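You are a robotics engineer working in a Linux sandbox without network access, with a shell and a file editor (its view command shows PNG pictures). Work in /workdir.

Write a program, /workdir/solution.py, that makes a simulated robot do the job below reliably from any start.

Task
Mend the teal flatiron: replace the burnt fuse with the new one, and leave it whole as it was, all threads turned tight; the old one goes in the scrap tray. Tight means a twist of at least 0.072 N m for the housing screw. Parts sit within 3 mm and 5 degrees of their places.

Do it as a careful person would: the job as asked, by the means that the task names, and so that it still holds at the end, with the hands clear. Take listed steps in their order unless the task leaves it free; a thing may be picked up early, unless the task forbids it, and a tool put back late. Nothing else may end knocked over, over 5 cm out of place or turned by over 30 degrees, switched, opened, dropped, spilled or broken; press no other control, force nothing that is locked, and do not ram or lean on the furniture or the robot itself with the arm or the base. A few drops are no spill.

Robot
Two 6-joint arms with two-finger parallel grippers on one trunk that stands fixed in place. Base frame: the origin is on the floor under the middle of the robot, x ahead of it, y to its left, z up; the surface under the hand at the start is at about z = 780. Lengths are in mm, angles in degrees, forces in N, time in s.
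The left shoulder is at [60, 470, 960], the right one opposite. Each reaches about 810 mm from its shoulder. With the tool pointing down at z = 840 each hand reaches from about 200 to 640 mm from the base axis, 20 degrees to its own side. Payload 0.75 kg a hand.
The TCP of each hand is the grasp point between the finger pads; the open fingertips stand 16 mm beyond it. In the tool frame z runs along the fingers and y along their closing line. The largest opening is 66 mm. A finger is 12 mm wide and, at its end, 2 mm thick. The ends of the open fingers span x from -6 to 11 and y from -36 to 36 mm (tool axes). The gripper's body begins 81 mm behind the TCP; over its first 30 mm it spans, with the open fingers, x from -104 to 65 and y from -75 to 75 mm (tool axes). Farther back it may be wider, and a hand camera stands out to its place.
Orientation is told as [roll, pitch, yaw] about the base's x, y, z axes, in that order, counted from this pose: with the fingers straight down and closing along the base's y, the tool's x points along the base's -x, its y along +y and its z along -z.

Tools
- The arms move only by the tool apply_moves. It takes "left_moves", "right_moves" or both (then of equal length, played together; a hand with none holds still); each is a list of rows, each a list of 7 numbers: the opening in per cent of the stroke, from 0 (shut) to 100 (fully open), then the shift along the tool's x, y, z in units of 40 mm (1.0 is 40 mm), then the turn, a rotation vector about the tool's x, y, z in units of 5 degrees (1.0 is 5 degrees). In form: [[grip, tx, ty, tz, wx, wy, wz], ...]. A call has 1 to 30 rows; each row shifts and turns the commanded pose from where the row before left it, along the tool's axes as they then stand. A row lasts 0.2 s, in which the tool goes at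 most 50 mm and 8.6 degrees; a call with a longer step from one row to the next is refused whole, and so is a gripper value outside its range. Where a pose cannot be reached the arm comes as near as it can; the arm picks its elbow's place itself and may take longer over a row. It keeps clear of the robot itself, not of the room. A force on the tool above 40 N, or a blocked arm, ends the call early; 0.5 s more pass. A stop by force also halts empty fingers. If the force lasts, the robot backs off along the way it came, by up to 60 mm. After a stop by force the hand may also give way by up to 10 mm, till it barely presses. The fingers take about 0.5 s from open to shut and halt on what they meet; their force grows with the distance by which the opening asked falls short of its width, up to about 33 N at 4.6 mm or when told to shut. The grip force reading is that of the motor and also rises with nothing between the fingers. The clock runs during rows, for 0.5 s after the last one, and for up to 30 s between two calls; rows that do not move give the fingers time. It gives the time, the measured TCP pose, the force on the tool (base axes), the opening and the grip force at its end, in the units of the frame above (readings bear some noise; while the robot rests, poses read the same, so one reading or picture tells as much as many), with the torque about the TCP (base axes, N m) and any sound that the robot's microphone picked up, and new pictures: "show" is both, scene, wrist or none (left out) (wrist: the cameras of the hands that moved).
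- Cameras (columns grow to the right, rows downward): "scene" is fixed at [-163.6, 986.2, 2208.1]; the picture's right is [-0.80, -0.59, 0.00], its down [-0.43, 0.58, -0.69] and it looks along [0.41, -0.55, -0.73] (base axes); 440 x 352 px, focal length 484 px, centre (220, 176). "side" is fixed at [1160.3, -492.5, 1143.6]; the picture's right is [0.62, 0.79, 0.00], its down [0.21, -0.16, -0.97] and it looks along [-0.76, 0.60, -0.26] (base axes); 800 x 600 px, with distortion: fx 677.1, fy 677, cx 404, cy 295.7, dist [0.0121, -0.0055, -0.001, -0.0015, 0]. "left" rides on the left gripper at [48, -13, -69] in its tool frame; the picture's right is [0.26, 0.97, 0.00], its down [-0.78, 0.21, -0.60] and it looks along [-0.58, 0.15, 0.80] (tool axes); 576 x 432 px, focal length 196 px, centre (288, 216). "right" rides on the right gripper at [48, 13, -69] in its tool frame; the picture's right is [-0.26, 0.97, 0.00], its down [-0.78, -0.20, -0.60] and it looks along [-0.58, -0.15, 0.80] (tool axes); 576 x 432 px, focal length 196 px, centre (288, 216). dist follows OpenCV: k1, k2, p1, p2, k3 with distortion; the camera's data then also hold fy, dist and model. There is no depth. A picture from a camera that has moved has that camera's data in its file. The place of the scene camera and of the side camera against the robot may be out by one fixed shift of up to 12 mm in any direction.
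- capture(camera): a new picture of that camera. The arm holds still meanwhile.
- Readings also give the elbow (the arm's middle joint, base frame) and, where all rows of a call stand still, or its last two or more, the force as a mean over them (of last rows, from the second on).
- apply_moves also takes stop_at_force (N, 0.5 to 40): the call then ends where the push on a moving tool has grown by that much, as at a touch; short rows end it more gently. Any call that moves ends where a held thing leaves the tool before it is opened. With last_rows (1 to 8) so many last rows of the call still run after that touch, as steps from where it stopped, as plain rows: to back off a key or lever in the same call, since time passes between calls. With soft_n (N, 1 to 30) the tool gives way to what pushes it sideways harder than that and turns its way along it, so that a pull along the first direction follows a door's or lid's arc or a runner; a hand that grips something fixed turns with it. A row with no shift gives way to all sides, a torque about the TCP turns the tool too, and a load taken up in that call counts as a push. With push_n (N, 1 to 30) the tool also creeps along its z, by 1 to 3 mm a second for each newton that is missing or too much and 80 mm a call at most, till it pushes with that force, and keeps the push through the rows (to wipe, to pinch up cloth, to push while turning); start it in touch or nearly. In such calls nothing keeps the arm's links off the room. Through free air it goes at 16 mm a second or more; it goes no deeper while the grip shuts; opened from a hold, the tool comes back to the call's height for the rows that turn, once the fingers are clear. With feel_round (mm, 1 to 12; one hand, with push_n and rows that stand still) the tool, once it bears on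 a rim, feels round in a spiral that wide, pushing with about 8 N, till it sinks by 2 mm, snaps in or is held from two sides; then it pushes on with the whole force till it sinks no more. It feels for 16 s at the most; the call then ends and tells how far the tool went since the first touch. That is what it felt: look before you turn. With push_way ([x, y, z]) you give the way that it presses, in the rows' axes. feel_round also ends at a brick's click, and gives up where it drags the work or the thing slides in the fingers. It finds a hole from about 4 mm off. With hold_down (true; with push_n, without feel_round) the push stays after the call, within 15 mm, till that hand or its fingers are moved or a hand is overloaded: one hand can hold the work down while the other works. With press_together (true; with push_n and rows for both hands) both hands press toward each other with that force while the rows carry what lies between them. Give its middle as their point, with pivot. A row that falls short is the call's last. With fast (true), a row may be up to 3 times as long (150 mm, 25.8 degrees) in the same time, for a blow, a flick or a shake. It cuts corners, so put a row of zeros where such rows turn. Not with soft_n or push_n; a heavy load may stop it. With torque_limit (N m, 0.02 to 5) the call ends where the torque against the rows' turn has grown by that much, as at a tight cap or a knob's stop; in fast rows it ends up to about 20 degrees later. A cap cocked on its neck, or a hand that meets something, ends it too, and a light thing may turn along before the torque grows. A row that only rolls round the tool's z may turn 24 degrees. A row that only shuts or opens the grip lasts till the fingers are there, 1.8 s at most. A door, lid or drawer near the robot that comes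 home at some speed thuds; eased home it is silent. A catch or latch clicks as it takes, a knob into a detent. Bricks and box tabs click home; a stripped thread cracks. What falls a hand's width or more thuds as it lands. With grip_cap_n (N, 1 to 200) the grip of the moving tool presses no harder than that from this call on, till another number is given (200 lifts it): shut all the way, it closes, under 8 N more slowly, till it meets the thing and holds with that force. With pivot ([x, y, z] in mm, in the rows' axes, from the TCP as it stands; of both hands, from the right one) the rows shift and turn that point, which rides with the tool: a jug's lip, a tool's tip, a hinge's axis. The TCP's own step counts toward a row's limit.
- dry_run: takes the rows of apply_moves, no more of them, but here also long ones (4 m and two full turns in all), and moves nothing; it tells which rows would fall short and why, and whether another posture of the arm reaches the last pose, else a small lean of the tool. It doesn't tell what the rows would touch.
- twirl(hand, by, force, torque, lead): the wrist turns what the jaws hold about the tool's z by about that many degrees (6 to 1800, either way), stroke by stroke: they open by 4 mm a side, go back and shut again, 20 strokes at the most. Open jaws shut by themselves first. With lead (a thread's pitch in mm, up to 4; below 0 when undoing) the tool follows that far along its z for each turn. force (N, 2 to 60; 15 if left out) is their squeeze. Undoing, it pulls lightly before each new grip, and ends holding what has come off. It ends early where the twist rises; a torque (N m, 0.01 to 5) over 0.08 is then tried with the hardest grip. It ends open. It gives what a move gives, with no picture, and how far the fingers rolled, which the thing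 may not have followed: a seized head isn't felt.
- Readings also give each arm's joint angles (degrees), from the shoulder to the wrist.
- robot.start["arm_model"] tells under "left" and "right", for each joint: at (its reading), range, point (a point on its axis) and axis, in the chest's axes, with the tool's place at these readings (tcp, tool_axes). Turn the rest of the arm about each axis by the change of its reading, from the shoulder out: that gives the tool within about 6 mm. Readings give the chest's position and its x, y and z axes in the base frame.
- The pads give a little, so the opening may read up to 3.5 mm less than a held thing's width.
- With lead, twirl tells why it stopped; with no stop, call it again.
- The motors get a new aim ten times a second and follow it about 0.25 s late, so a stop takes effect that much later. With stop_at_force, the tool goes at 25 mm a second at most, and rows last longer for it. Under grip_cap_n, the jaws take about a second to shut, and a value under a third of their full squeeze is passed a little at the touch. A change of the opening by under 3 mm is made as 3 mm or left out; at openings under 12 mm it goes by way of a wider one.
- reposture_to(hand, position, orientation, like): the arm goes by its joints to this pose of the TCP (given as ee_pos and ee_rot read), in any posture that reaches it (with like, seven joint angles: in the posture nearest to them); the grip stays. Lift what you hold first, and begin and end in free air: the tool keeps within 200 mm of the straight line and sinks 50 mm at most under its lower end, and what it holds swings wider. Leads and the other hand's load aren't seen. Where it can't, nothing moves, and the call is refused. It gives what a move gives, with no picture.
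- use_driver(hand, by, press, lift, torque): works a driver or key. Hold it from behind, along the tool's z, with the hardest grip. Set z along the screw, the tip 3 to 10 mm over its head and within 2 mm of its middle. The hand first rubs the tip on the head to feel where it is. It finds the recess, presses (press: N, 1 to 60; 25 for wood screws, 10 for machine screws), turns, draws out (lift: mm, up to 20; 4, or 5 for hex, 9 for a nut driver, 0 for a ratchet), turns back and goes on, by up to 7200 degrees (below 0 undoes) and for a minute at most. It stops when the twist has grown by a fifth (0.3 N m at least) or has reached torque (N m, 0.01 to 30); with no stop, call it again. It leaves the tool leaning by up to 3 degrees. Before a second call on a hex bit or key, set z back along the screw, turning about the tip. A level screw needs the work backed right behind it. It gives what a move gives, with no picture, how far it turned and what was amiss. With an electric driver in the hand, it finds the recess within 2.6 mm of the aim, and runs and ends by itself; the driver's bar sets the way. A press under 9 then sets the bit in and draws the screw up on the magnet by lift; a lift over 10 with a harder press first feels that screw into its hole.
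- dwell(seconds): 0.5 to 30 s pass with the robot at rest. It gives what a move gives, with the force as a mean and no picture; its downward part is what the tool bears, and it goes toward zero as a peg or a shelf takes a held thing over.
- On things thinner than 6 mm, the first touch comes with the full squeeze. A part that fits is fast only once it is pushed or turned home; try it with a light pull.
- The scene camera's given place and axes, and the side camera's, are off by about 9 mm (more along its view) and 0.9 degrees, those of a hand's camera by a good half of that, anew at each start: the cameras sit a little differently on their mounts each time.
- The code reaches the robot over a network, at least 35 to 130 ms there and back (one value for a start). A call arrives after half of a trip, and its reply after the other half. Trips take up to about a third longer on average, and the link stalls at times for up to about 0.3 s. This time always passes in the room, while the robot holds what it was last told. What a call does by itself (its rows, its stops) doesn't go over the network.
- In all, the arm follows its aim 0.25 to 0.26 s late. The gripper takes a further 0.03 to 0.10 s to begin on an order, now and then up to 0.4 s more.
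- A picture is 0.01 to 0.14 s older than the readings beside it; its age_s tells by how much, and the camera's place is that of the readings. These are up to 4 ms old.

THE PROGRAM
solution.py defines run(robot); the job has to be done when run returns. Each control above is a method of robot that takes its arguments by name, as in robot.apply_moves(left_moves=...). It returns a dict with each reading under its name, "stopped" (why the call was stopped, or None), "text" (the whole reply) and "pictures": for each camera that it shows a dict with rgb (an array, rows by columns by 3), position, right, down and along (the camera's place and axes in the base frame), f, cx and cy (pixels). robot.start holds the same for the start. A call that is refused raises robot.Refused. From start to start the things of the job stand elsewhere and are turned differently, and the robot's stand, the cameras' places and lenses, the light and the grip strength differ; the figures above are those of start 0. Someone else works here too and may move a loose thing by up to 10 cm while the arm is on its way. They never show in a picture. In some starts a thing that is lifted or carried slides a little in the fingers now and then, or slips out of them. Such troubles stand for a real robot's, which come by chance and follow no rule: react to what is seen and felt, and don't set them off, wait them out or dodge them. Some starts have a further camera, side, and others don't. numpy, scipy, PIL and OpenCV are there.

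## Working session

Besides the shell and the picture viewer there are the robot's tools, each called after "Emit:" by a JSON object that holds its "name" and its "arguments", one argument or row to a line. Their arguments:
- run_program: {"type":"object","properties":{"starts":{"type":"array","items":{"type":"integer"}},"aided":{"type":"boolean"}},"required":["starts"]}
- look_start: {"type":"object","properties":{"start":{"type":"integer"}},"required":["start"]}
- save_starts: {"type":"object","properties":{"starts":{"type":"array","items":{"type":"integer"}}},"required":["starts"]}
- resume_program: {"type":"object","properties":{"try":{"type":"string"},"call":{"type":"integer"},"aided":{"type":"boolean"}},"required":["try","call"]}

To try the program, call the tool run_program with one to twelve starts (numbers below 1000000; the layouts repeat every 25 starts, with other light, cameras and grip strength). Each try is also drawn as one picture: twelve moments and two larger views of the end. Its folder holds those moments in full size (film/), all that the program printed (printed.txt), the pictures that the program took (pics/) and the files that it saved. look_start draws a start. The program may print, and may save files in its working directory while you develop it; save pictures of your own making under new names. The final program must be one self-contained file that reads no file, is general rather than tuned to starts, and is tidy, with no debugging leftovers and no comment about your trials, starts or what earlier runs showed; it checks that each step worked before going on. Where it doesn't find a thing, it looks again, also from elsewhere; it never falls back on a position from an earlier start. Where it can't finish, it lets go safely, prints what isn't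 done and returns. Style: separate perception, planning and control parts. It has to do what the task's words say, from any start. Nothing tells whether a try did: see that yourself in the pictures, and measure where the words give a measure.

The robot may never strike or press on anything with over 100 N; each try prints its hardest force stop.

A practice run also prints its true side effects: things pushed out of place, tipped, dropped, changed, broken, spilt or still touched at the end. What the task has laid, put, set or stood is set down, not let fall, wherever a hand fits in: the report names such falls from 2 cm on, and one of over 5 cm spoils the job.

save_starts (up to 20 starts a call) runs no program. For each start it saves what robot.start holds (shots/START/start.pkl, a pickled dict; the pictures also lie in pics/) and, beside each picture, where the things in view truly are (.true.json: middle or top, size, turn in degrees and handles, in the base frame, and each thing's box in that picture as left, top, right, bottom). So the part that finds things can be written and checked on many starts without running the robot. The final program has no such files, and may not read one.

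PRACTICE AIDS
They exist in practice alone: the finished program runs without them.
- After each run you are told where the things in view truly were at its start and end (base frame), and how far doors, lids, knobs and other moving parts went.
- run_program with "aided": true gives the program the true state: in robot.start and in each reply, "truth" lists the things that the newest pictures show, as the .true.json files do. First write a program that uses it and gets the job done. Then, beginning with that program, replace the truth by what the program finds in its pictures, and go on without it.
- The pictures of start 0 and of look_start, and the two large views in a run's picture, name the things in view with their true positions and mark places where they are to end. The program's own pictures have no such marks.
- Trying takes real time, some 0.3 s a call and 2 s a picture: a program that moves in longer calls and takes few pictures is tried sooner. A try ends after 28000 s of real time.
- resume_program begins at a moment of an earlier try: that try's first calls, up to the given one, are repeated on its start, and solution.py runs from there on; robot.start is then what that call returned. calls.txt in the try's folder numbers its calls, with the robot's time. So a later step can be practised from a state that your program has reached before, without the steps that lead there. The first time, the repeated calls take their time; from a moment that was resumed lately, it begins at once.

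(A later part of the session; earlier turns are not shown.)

```bash
cd /workdir; ls; wc -l src/*; ls dev bak
```

```text
__pycache__
bak
data
dev
mock
pics
runs
shots
solution.py
src
start0
v
   127 src/a_geometry.py
    43 src/b_calib.py
   189 src/c_shapes.py
   440 src/c_vision.py
   426 src/d_plan.py
   210 src/e_arm.py
   694 src/f_job.py
  2129 total
bak:
00
01
02
03
04

dev:
allplans.sh
an2.py
an3.py
an4.py
an5.py
an6.py
an7.py
an8.py
b_cand.py
build.sh
cal5.py
chart.py
e1.py
e10.py
e11.py
e12.py
e13.py
e14.py
e15.py
e16.py
e17.py
e18.py
e19.py
e2.py
e20.py
e21.py
e22.py
e23.py
e24.py
e25.py
e26.py
e27.py
e28.py
e29.py
e3.py
e30.py
e31.py
e32.py
e33.py
e34.py
e35.py
e36.py
e37.py
e38.py
e39.py
e4.py
e40.py
e41.py
e42.py
e43.py
e44.py
e5.py
e6.py
e7.py
e8.py
e9.py
ed.py
fitcal.py
fitdims.py
fitted.py
kin.py
last.sh
lg.sh
lib.py
mk.sh
mk2.sh
mock.py
mockx.sh
mont.py
old_control.py
plans.py
rect.py
rv.py
sfm.py
sl.sh
sysid.py
t1.py
t2.py
t3.py
t4.py
tmp.py
tr.py
trace.py
turns.py
vis.py
vt.py
x2.py
xlib.py
```

```bash
cd /workdir; cat src/f_job.py
```

```text
class Job:
    """The steps of the repair."""

    TRIES = 5
    THREAD, PITCH = 6.15, 0.8
    STROKE_OPENING, LIGHT_GRIP, WIDE_OPENING = 13.5, 5.5, 28.0
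    HEAVY = 7.3

    def __init__(self, robot):
        self.arms = [Arm(robot, side) for side in ("left", "right")]
        self.parts = iron_parts()
        whole = [SOLEPLATE, BURNT_FUSE, SKIRT, TANK, HOUSING, *HEADS.values(), NEEDLE, HEEL]
        self.bench = Bench(Thing(whole, frame((430, 60, 790)), "iron"))
        self.iron, self.tray = self.bench.iron, Thing([TRAY], np.eye(4), "scrap tray")
        self.planner = Planner(self.bench, self.arms)
        self.at_work = list(self.arms)
        self.held = self.grip = self.helper = None
        self.out = dict.fromkeys(SCREWS, 0.0)

    def steps(self):
        heel, housing, tank, skirt, old, new, needle = self.parts.values()
        return [
            ("find the iron, the new fuse and the scrap tray", self.survey),
            ("take the heel rest off", lambda: self.take_off(heel, [housing, tank, skirt])),
            ("free the needle", lambda: self.free_needle(needle)),
            ("undo the nose screw", lambda: self.undo("nose")),
            ("undo the rear screw", lambda: self.undo("rear")),
            ("take the housing off", lambda: self.open_up(housing, [tank, skirt])),
            ("take the tank off", lambda: self.take_off(tank, [skirt])),
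            ("take the skirt off", lambda: self.take_off(skirt, [])),
            ("put the burnt fuse in the scrap tray", lambda: self.scrap(old)),
            ("fit the new fuse", lambda: self.put_on(new)),
            ("put the skirt on", lambda: self.put_on(skirt)),
            ("put the tank on", lambda: self.put_on(tank)),
            ("put the housing on", lambda: self.put_on(housing)),
            ("turn the nose screw tight", lambda: self.do_up("nose")),
            ("turn the rear screw tight", lambda: self.do_up("rear")),
            ("push the needle home", lambda: self.seat_needle(needle)),
            ("put the heel rest on", lambda: self.put_on(heel))]

    def run(self):
        steps = self.steps()
        try:
            while steps:
                self.attempt(steps[0][1])
                steps.pop(0)
        except (Stuck, self.arms[0].robot.Refused) as trouble:
            print("Stopped:", trouble)
            print("Not done:", "; ".join(name for name, _ in steps))
        try:
            self.let_go()
            self.use(None)
        except (Mishap, Stuck) as trouble:
            print("The hands are not at rest:", trouble)

    def attempt(self, step):
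        for tries_left in range(self.TRIES)[::-1]:
            try:
                self.let_go()
                return step()
            except Mishap as mishap:
                if not tries_left:
                    raise Stuck(mishap)

    # Moving

    def use(self, arm):
        """Sends the other arm to rest, unless it holds the iron."""
        for other in [other for other in self.at_work if other not in (arm, self.helper)]:
            self.travel(other, rest_pose(other))
            self.at_work.remove(other)
        if arm and arm not in self.at_work:
            self.at_work.append(arm)

    def travel(self, arm, goal):
        carrying = self.held and self.grip.arm is arm
        path = self.planner.route(arm, goal, *((self.held, self.grip.pose) if carrying else ()))
        if path is None:
            raise Mishap("no clear way for the %s hand" % arm.side)
        self.check(arm, arm.follow(path))
        arm.resync()

    def check(self, arm, stopped=None):
        """Makes sure that a move went through and that what is carried is still there."""
        if self.held and self.grip.arm is arm:
            self.held.pose = arm.pose @ inverse(self.grip.pose)
            if arm.gap < self.grip.hold.width - 4:
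                self.lost()
        if stopped:
            arm.resync()
            raise Mishap(stopped)

    def lost(self):
        part, arm = self.held, self.grip.arm
        self.held = None
        part.pose = self.bench.laid(part, part.place, heading(part.pose))
        arm.resync()
        raise Mishap("the %s slipped from the fingers" % part.name)

    def back_off(self, arm, height=45):
        arm.resync()
        self.check(arm, arm.line(within_reach(arm, raised(arm.pose, height)), 12))

    # Looking

    def look(self, arm, pose=None):
        if pose is not None:
            self.use(arm)
            self.travel(arm, pose)
        view = arm.view()
        arm.gains = arm.gains * view.balance(self.bench.board, self.bench.others())
        return view

    def chart(self, arm, pose):
        """Looks from a pose with the hand wide open, and notes where the board is bare."""
        arm.opening = arm.STROKE
        view = self.look(arm, pose)
        self.bench.map.update(view, self.bench.others())
        return view

    def overviews(self, points):
        """Views from above of one point after another."""
        for point, turned in points:
            for arm in self.planner.nearest_first(point):
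                pose = self.planner.overview(arm, point, turned=turned)
                if pose is not None:
                    yield self.chart(arm, pose)
                    break

    def search(self, thing, near, spread=70.0):
        """Looks for a thing round a place, and then farther and farther from it."""
        def wanted(places):
            return 1 / (1 + (np.linalg.norm(places - near, axis=1) / spread) ** 4)

        for arm, pose, point in itertools.islice(self.planner.lookouts(wanted, 170, self.at_work), 12):
            view = self.chart(arm, pose)
            guess = thing.at(self.bench.laid(thing, point, 0))
            found = candidates([view], guess, self.bench.board, self.bench.others(thing), 170, thing.headings)
            for score, pose in found[:2]:
                if score > max(0.35, 0.8 * found[0][0]) and self.inspect(thing, pose):
                    return
        raise Stuck("the %s is nowhere to be seen" % thing.name)

    def inspect(self, thing, pose):
        """Looks from close by whether a thing lies about at a pose."""
        known, thing.pose = thing.pose, pose
        for arm, pose in self.planner.close_ups(thing, self.at_work)[:1]:
            if self.bench.seek(thing, [self.look(arm, pose)], 25, thing.headings):
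                return True
        thing.pose = known
        return False

    def locate(self, thing, arm, tool, opening):
        """Looks at a thing from over the pose at which the hand is to work on it."""
        before, arm.opening = thing.pose, opening
        pose = self.planner.vantage(arm, thing, tool, opening)
        if pose is None:
            raise Mishap("no place to look from")
        view = self.look(arm, pose)
        if not (self.bench.confirm(thing, [view]) or self.bench.seek(thing, [view], 40, range(-24, 25, 8))):
            self.search(thing, thing.place)
            raise Mishap("the %s was not where it had been" % thing.name)
        if np.linalg.norm(thing.place - apply(before, thing.middle)) > 9 or abs(offset(before, thing.pose)[5]) > 7:
            raise Mishap("the %s has moved" % thing.name)

    def survey(self):
        for arm in self.arms:
            arm.resync()
        self.find_iron()
        views = [view for arm in self.at_work + [arm for arm in self.arms if arm not in self.at_work]
                 for view in self.calibrate(arm)]
        for view in views:
            self.bench.map.update(view, [self.iron])
        self.bench.loose = []
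        for thing in (self.tray, self.parts["new fuse"]):
            self.search(thing, apply(self.bench.board.pose, (-200, -50, 0)), 170)
            self.bench.loose.append(thing)

    def find_iron(self):
        for x, y in ((430, 90), (430, -90), (450, 300), (450, -300), (560, 120), (560, -120), (300, 0)):
            point = np.array([x, y, 800.0])
            arm = self.planner.nearest_first(point)[0]
            self.use(arm)
            self.iron.pose = self.bench.board.pose = frame((x, y, 790))
            for radius in (220, 70):
                pose = within_reach(arm, aimed(point, 270, 22, bearing(arm, point)))
                self.check(arm, arm.line(pose, 30))
                view = arm.view()
                view.balance(self.bench.board, [self.iron])
                if not self.bench.seek(self.iron, [view], radius, spread=Bench.UNSURE, reaches=Bench.FAR):
                    break
                point = self.iron.place * (1, 1, 0) + (0, 0, 800)
                self.iron.pose = self.bench.laid(self.iron, point, heading(self.iron.pose))
            else:
                self.bench.board.pose = self.iron.pose
                return
        raise Stuck("the iron is nowhere to be seen")

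    def calibrate(self, arm):
        """Learns an arm's errors from views of the iron, the board and its own fingers."""
        first = not any(other.calibration.values.any() for other in self.arms)
        board, iron, views, found = self.bench.board, self.iron, [], []
        free = (15, 15, 8, 0.01, 0.01, 4) if first else (0.01,) * 6
        for k, pose in enumerate(self.planner.calibration_poses(arm, 8)):
            arm.opening = (66.0, 36.0, 66.0, 16.0)[k % 4]
            view, known = self.look(arm, pose), iron.pose
            if self.bench.seek(iron, [view], 50, (-6, 0, 6), Bench.UNSURE, Bench.FAR):
                views.append(view)
                found += self.bench.sighting(iron, [view], Bench.UNSURE, reaches=(3, 2)).outlines
                iron.pose = known
                calibrate(arm.calibration, [found], [], [iron], [free], 30)
                calibrate(arm.calibration, [found], [], [iron], [free], 3)
                board.pose = iron.pose if first else board.pose
        if len(views) < 5:
            raise Mishap("too few views of the iron")
        for reach, finger_reach in ((8, 14), (6, 10), (4, 6), (3, 4), (2, 3), (2, 2)):
            outlines = [[Outline(view, thing, [other] + view.fingers).search(reach) for view in views]
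                        for thing, other in ((iron, board), (board, iron))]
            fingers = [(Outline(view, view.fingers[k], [view.fingers[1 - k]]).search(finger_reach), k)
                       for view in views for k in (0, 1)]
            calibrate(arm.calibration, outlines, fingers, [iron, board], [free, free], 0.5 * finger_reach)
            if first:
                board.pose = raised(board.pose, iron.pose[2, 3] - board.pose[2, 3])
        if self.bench.sighting(iron, views, (0.01,) * 6, reaches=(2,)).quality < 0.6:
            raise Mishap("the views of the iron do not agree")
        arm.doubt = 0.0
        return views

    # Taking and putting

    def pick(self, part, grip):
        """Grips a part where it lies or sits and lifts it clear."""
        if part in self.bench.loose:
            self.close_on(part, grip)
            self.held, self.grip = part, grip
            return self.back_off(grip.arm, self.planner.LIFT[0, 2])
        with self.steadied(grip):
            self.close_on(self.iron, grip)
            self.draw_out(part, grip)

    @contextlib.contextmanager
    def steadied(self, grip):
        """Has the other hand hold the iron down meanwhile, if the grip calls for it."""
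        if grip.helper is None:
            yield
            return
        arm, tool = grip.helper
        self.locate(self.iron, arm, self.iron.pose @ tool, 20)
        tool, arm.opening = self.iron.pose @ tool, 0.0
        try:
            self.check(arm, arm.line(raised(tool, 30)))
            self.check(arm, arm.line(raised(tool, 10), 6))
            height, bears = arm.sink(tool, beyond=7, step=4, bearing=8, free=0.0)
            if not bears or abs(height) > 5:
                raise Mishap("the %s hand does not get to hold the iron" % arm.side)
            self.helper, self.bench.hands = arm, [Thing([OTHER_HAND], arm.pose)]
            yield
        finally:
            self.helper, self.bench.hands = None, []
            self.back_off(arm)
            self.use(grip.arm)

    def draw_out(self, part, grip):
        """Lifts a gripped part out of the iron; puts it back if the iron hangs on it."""
        arm, start = grip.arm, grip.arm.pose
        part.pose = self.iron.pose
        self.iron.shapes = [shape for shape in self.iron.shapes if shape not in part.shapes]
        self.bench.loose.append(part)
        self.held, self.grip = part, grip
        self.check(arm, arm.line(raised(start, 20), 3))
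        caught = BURNT_FUSE in part.shapes and not arm.popped
        if HOUSING in part.shapes:
            self.weigh_up()
            caught = np.linalg.norm(offset(grip.pose, self.grip.pose)[3:]) > 4
        for shift in self.planner.way_out(part):
            if not caught and arm.force[2] > -self.HEAVY:
                self.check(arm, arm.line(shifted(start, shift), 5))
        if caught or arm.force[2] < -self.HEAVY:
            arm.sink(start, step=5, free=0.0)
            self.leave_in_seat()
            raise Caught("the %s does not come free" % part.name)

    def leave_in_seat(self):
        part = self.held
        self.release()
        self.bench.loose.remove(part)
        self.iron.shapes += part.shapes

    def recheck(self, arm, thing):
        if not self.bench.confirm(thing, [self.look(arm)], Bench.CLOSE):
            self.back_off(arm, 25)
            raise Mishap("the %s is not where it was" % thing.name)

    def close_on(self, thing, grip):
        arm, hold = grip.arm, grip.hold
        arm.sounds = ""
        self.locate(thing, arm, thing.pose @ grip.pose, hold.opening)
        self.check(arm, arm.line(raised(thing.pose @ grip.pose, 30)))
        self.check(arm, arm.line(raised(thing.pose @ grip.pose, 18), 6))
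        self.recheck(arm, thing)
        tool = thing.pose @ grip.pose
        arm.settle(raised(tool, 18), 0.7, 3)
        height, _ = arm.sink(tool, step=6)
        if height < 2.5:
            arm.settle(tool, 0.5, 1.2, tries=4)
            arm.grip(0, 3)
            if abs(arm.gap - hold.width) < 2.5:
                return
            arm.grip(hold.opening)
        self.back_off(arm)
        raise Mishap("the fingers did not get hold")

    def weigh_up(self):
        """Measures how the held part lies in the fingers. Returns the view."""
        part, grip = self.held, self.grip
        self.check(grip.arm)
        view = self.look(grip.arm)
        closing = np.abs(grip.pose[:3, 1])
        spread = np.r_[3 - 2.3 * closing, 2 + 4 * closing]
        for scale, reaches in ((1, (8, 5, 3, 2)), (2.5, (20, 14, 9, 5, 3, 2))):
            seen = self.bench.sighting(part, [view], spread * scale, reaches=reaches, pivot=np.array(grip.hold.touch))
            if seen.quality > 0.5:
                part.pose = seen.pose
                self.grip = grip._replace(pose=inverse(seen.pose) @ view.tool)
                break
        return view

    def release(self):
        """Opens the fingers, draws the hand up and leaves the part where the hand had it."""
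< truncated lines 332-370 >
...acles(part)):
                    return self.set_down(pose)
            raise Stuck("no room to set the %s down" % part.name)

    def take_off(self, part, next_parts):
        if part in self.bench.loose:
            grip = self.any_grip(part)
            return self.locate(part, grip.arm, part.pose @ grip.pose, grip.hold.opening)
        later = [self.parts["burnt fuse"], self.parts["new fuse"]]
        move = self.planner.parking([part] + next_parts, later)
        if move:
            list(self.overviews([(apply(move.pose, part.middle), 0)]))
            move = self.planner.parking([part] + next_parts, later)
        if not move:
            list(self.overviews([(apply(self.bench.board.pose, (x, -60, 0)), 0) for x in (-250, 0, 250)]))
            raise Mishap("no room for the " + part.name)
        self.pick(part, move.grip)
        self.set_down(move.pose)

    def open_up(self, housing, next_parts):
        """Takes the housing off; if a screw still holds it, both get some more turns."""
        for end in SCREWS:
            self.undo(end)
        try:
            self.take_off(housing, next_parts)
        except Caught:
            self.out = dict.fromkeys(SCREWS, self.THREAD - 0.5)
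            raise

    def any_grip(self, part):
        grips = self.planner.first_grips(part)
        if not grips:
            raise Stuck("the %s is out of reach" % part.name)
        return grips[0]

    def bring(self, part, goals, way):
        """Gets a part into a grip that reaches one of its goals, by way of the board if need be."""
        for _ in range(3):
            move, direct = self.planner.carry(part, goals, way)
            if move is None:
                raise Mishap("no grip takes the %s to its place" % part.name)
            self.pick(part, move.grip)
            if direct:
                return move.pose
            self.set_down(move.pose)
        raise Mishap("the %s does not get within reach" % part.name)

    def scrap(self, fuse):
        for view in self.overviews([(self.tray.place, 0)]):
            if not self.bench.confirm(self.tray, [view], (8, 8, 0.7, 0.3, 0.3, 6)):
                self.search(self.tray, self.tray.place)
        floor = self.tray.pose[2, 3] + TRAY_FLOOR
        goals = [self.bench.laid(fuse, self.tray.place, heading(self.tray.pose) + yaw, floor) for yaw in range(0, 360, 30)]
        self.set_down(self.bring(fuse, goals, self.planner.LIFT))

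    def put_on(self, part):
        if part not in self.bench.loose:
            grip = self.any_grip(part)
            return self.locate(self.iron, grip.arm, self.iron.pose @ grip.pose, grip.hold.opening)
        way = self.planner.way_out(part)
        turned = inverse(self.iron.pose) @ self.bring(part, part.seats(self.iron.pose), way)
        arm = self.grip.arm
        self.travel(arm, shifted(self.iron.pose @ turned, way[-1] + (0, 0, 6)) @ self.grip.pose)
        for gate in part.gates:
            if not any(self.insert(part, gate, turned, aside) for aside in spiral(13)):
                self.check(arm, arm.line(shifted(self.iron.pose @ turned, way[-1]) @ self.grip.pose, 5))
                raise Mishap("the %s does not go in" % part.name)
        tool = arm.pose
        self.leave_in_seat()
        self.locate(self.iron, arm, tool, self.grip.hold.opening)

    def insert(self, part, gate, turned, aside):
        """Lowers the held part through a gate, and after the last one into its seat. Returns whether it went."""
        arm = self.grip.arm
        seen = self.bench.sighting(self.iron, [self.weigh_up()], (1.5, 1.5, 0.5, 0.2, 0.2, 1))
        if seen.quality > 0.55 and seen.count > 60:
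            self.iron.pose = seen.pose
        tool = self.tool_for(shifted(self.iron.pose @ turned, aside))
        focus = apply(inverse(self.grip.pose), gate.point)
        if arm.pose[2, 3] - tool[2, 3] > gate.height + 8:
            self.check(arm, arm.line(raised(tool, gate.height + 7), 4))
        self.check(arm, arm.thread(raised(tool, gate.height), focus, np.clip(70 / part.size, 0.25, 0.8)))
        arm.sounds = ""
        if gate is part.gates[-1]:
            height, bears = arm.sink(tool, beyond=4.0, bearing=6, focus=focus)
            self.check(arm)
            went = height < 3.5 and bears and self.snap_in(arm, part.snap)
        else:
            went = not arm.sink(raised(tool, gate.height - 11), focus=focus)[1] and self.needle_hangs()
        if not went:
            arm.resync()
            self.check(arm, arm.line(raised(tool, gate.height + 9), 4))
        return went

    def snap_in(self, arm, force):
        """Pushes what is under the hand home, if it takes a push. Returns whether it is home."""
        for more in (0, 6, 12) if force else ():
            if "snap" not in arm.sounds:
                arm.press(force + more)
        return not force or "snap" in arm.sounds

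    def needle_hangs(self):
        """Whether the needle hangs in the held housing, or stands on something and is pushed up."""
        view = self.weigh_up()
        housing = Thing([HOUSING], self.held.pose)
        down, up = (Sighting([view], Thing([NEEDLE], raised(housing.pose, rise)), [housing], (1.5, 1.5, 1.5, 2, 2, 0.1))
                    for rise in (0, 9))
        return down.count < 15 or down.quality > max(up.quality, 0.4)

    # The needle

    def free_needle(self, needle):
        """Pulls the needle out of its catch and leaves it in the housing."""
        self.any_grip(needle)
        grip = next(self.planner.steadied_first(needle, self.planner.first_grips(needle)))
        arm = grip.arm
        with self.steadied(grip):
            self.close_on(self.iron, grip)
            tool = arm.pose
            self.check(arm, arm.line(raised(tool, 12), 3))
            free = arm.popped or grip.helper is not None and arm.force[2] > -5
            arm.sink(raised(tool, 3 * free), step=5)
            arm.grip(grip.hold.opening)
            self.back_off(arm)
        if not free:
            raise Mishap("the needle does not come free")
        self.iron.shapes = [LOOSE_NEEDLE if shape is NEEDLE else shape for shape in self.iron.shapes]
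        self.parts["housing"].shapes = [HOUSING, LOOSE_NEEDLE]

    def seat_needle(self, needle):
        self.iron.shapes = [NEEDLE if shape is LOOSE_NEEDLE else shape for shape in self.iron.shapes]
        grip = self.any_grip(needle)
        arm = grip.arm
        self.locate(self.iron, arm, self.iron.pose @ grip.pose, 20)
        top = apply(self.iron.pose, (NEEDLE_X, 0, NEEDLE.high[2]))
        tool = frame(top, (self.iron.pose @ grip.pose)[:3, :3]) @ frame((-PAD_X, 0, -TIP_Z))
        arm.opening = 6.0
        self.check(arm, arm.line(raised(tool, 14), 10))
        arm.settle(raised(tool, 14), 0.8, 3)
        arm.sounds = ""
        height, _ = arm.sink(tool, beyond=4.0)
        home = height < 6 and self.snap_in(arm, needle.snap)
        self.back_off(arm)
        if not home:
            raise Mishap("the needle does not snap home")

    # The screws

    def rise(self, end):
        return self.PITCH * np.clip(self.out[end], 0, self.THREAD)

    def at_screw(self, stance, roll=0.0, ahead=0.7):
        return stance_pose(stance, self.iron.pose, roll, self.rise(stance.end), ahead)

    def stand_over(self, end):
        """Brings a hand over a screw, and stands the screw up if it leans in its hole."""
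        stance = self.planner.stance(end)
        if stance is None:
            raise Stuck("the %s screw is out of reach" % end)
        arm = stance.arm
        self.iron.shapes = [shape for shape in self.iron.shapes if shape is not HEADS[end]]
        self.locate(self.iron, arm, self.at_screw(stance), self.WIDE_OPENING)
        self.check(arm, arm.line(raised(self.at_screw(stance), 26), 12))
        for _ in range(5):
            self.check(arm, arm.line(raised(self.at_screw(stance), 16), 6))
            leaning = self.sight_screw(stance)
            if leaning is None:
                arm.opening = self.STROKE_OPENING + 2
                return stance
            self.stand_up(stance, leaning)
        self.back_off(arm, 25)
        raise Mishap("the %s screw does not stand in its hole" % end)

    def sight_screw(self, stance):
        """Corrects the iron's pose from a view of a screw. Returns how far its head leans aside, or None."""
        view = self.look(stance.arm)
        known = self.bench.confirm(self.iron, [view], Bench.CLOSE)
        place = apply(self.iron.pose, (SCREWS[stance.end], 0, DECK + 1.6 + self.rise(stance.end)))
        found = find_head(view, place)
        if found is not None and np.linalg.norm(found - place) < 3:
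            self.iron.pose = shifted(self.iron.pose, found - place)
        elif not known:
            self.back_off(stance.arm, 25)
            raise Mishap("the %s screw is not where it was" % stance.end)
        elif found is not None and self.out[stance.end] > self.THREAD - 1:
            return found - place
        return None

    def stand_up(self, stance, leaning):
        """Takes the head of a loose screw that leans in its hole between the fingers and draws it upright."""
        arm, home = stance.arm, raised(self.at_screw(stance, ahead=2.5), 2)
        ahead = unit(home[:3, 0] * (1, 1, 0))
        start = shifted(home, ahead * min(leaning @ ahead, max(leaning @ ahead - 3, 0)))
        self.check(arm, arm.line(raised(start, 12), 6))
        arm.sink(start, step=4)
        arm.settle(start, 0.6, 0.8)
        arm.grip(self.LIGHT_GRIP + 1, 3)
        if abs(leaning @ ahead) > 1.5:
            upright = raised(shifted(start, -ahead * (leaning @ ahead)), 1)
            self.check(arm, arm.line(upright, 1.5))
            arm.settle(upright, 0.6, 1.2, tries=4)
        arm.grip(self.WIDE_OPENING, 3)

    def astray(self, arm, tool):
        """Whether the fingers stand too far from a screw's middle for a good grip."""
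        error = offset(arm.pose, tool)
        return np.linalg.norm(error[:2]) > 1.7 or np.linalg.norm(error[3:]) > 2.5

    def ready(self, stance, tool, bearing):
        """Brings the open fingers round the screw's head and lets them touch the deck."""
        arm = stance.arm
        for _ in range(4):
            height = arm.pose[2, 3] - tool[2, 3]
            if height > 4 or self.astray(arm, tool):
                over = raised(tool, max(height, 4))
                arm.resync()
                self.check(arm, arm.line(over))
                arm.settle(over, 0.7, 2.5, tries=4)
            height, bears = arm.sink(tool, beyond=6, step=2.5, bearing=bearing, free=0.0)
            if height > 3.3:
                break
            if bears and not self.astray(arm, tool):
                return
        self.back_off(arm, 25)
        raise Mishap("the fingers do not get round the %s screw" % stance.end)

    def roll_to(self, stance, roll):
        stance.arm.roll(roll - turn_of(inverse(self.at_screw(stance)) @ stance.arm.pose)[2], rest=0)

    def turn_screw(self, stance, goal, hard=False):
        """Strokes until a screw should be so many turns out.

        A free thread is run with a light grip, just off the deck. Hard strokes are short and bear on the deck.
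        """
        arm, end, misses = stance.arm, stance.end, 0
        sense = np.sign(self.out[end] - goal)
        swing, ahead, shut = (12 * sense, 2.0, 0.0) if hard else (stance.swing * sense, 0.7, self.LIGHT_GRIP)
        self.roll_to(stance, swing)
        while sense * (self.out[end] - goal) > 0:
            tool = self.at_screw(stance, swing, ahead)
            if hard or misses or self.astray(arm, tool) or arm.pose[2, 3] - tool[2, 3] > 1.3:
                self.ready(stance, tool, 5 if hard else 3)
            if not hard:
                arm.resync()
            for _ in range(1 if hard else 5):
                stopped = arm.strokes(3, 2 * swing, self.STROKE_OPENING, shut)
                misses = misses + 1 if stopped or not 6.5 < arm.gap < 10 else 0
                self.out[end] -= (not misses) * 6 * swing / 360 * 0.92 * np.cos(np.radians(stance.lean)) ** 2
                if misses or sense * (self.out[end] - goal) <= 0 or self.astray(arm, self.at_screw(stance, swing)):
                    break
            arm.grip(self.STROKE_OPENING, 1)
            if self.sight_screw(stance) is not None or misses > 3:
                self.back_off(arm, 25)
                raise Mishap("the fingers do not get the %s screw" % end)

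    def resists(self, stance, sense):
        """Whether a screw holds out against two of three firm turns one way."""
        arm, stops = stance.arm, 0
        self.roll_to(stance, -11 * sense)
        self.ready(stance, self.at_screw(stance, -11 * sense, 2.0), 3)
        for tried in range(1, 4):
            arm.resync()
            arm.grip(0, 3)
            stops += 6.5 < arm.gap < 10 and "torque" in (arm.roll(22 * sense, torque_limit=0.02) or "")
            arm.grip(self.STROKE_OPENING, 1)
            if 2 in (stops, tried - stops):
                break
            self.roll_to(stance, -11 * sense)
        return stops == 2

    def stands_out(self, stance, height):
        """Feels whether a screw's head reaches to a height over the deck."""
        arm, over = stance.arm, raised(self.at_screw(stance, ahead=2.0), height)
        arm.resync()
        self.check(arm, arm.line(over))
        arm.settle(over, 0.8, 0.6)
        arm.grip(self.LIGHT_GRIP, 3)
        there = arm.gap > 6.5
        arm.grip(self.STROKE_OPENING)
        return there

    def undo(self, end):
        free = self.THREAD + 1.2
        if self.out[end] >= free:
            return
        stance = self.stand_over(end)
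        for _ in range(4 if self.out[end] < 1 else 0):
            self.turn_screw(stance, self.out[end] + 0.25, hard=True)
            if not self.resists(stance, -1):
                break
            self.out[end] = 0.0
        self.turn_screw(stance, free)
        out = self.stands_out(stance, 5.5)
        self.back_off(stance.arm, 25)
        if not out:
            self.out[end] = 0.0
            raise Mishap("the %s screw has not come out" % end)

    def do_up(self, end):
        self.out[end] = np.clip(self.out[end], 0, self.THREAD)
        stance = self.stand_over(end)
        for goal in -0.3 - 0.7 * np.arange(6):
            self.turn_screw(stance, goal)
            if self.resists(stance, 1):
                break
        self.turn_screw(stance, self.out[end] - 0.45, hard=True)
        tight = self.resists(stance, 1)
        out = self.stands_out(stance, 4.5)
        self.back_off(stance.arm, 25)
        if out or not tight:
            self.out[end] = self.THREAD * out
            raise Mishap("the %s screw has not gone tight" % end)
        self.iron.shapes.append(HEADS[end])


def spiral(count):
    """Small shifts to try, the nearest first."""
    yield np.zeros(3)
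    for k in range(count - 1):
        angle = 2.4 * k
        yield 0.75 * np.sqrt(k) * np.array([np.cos(angle), np.sin(angle), 0])


def run(robot):
    Job(robot).run()
```

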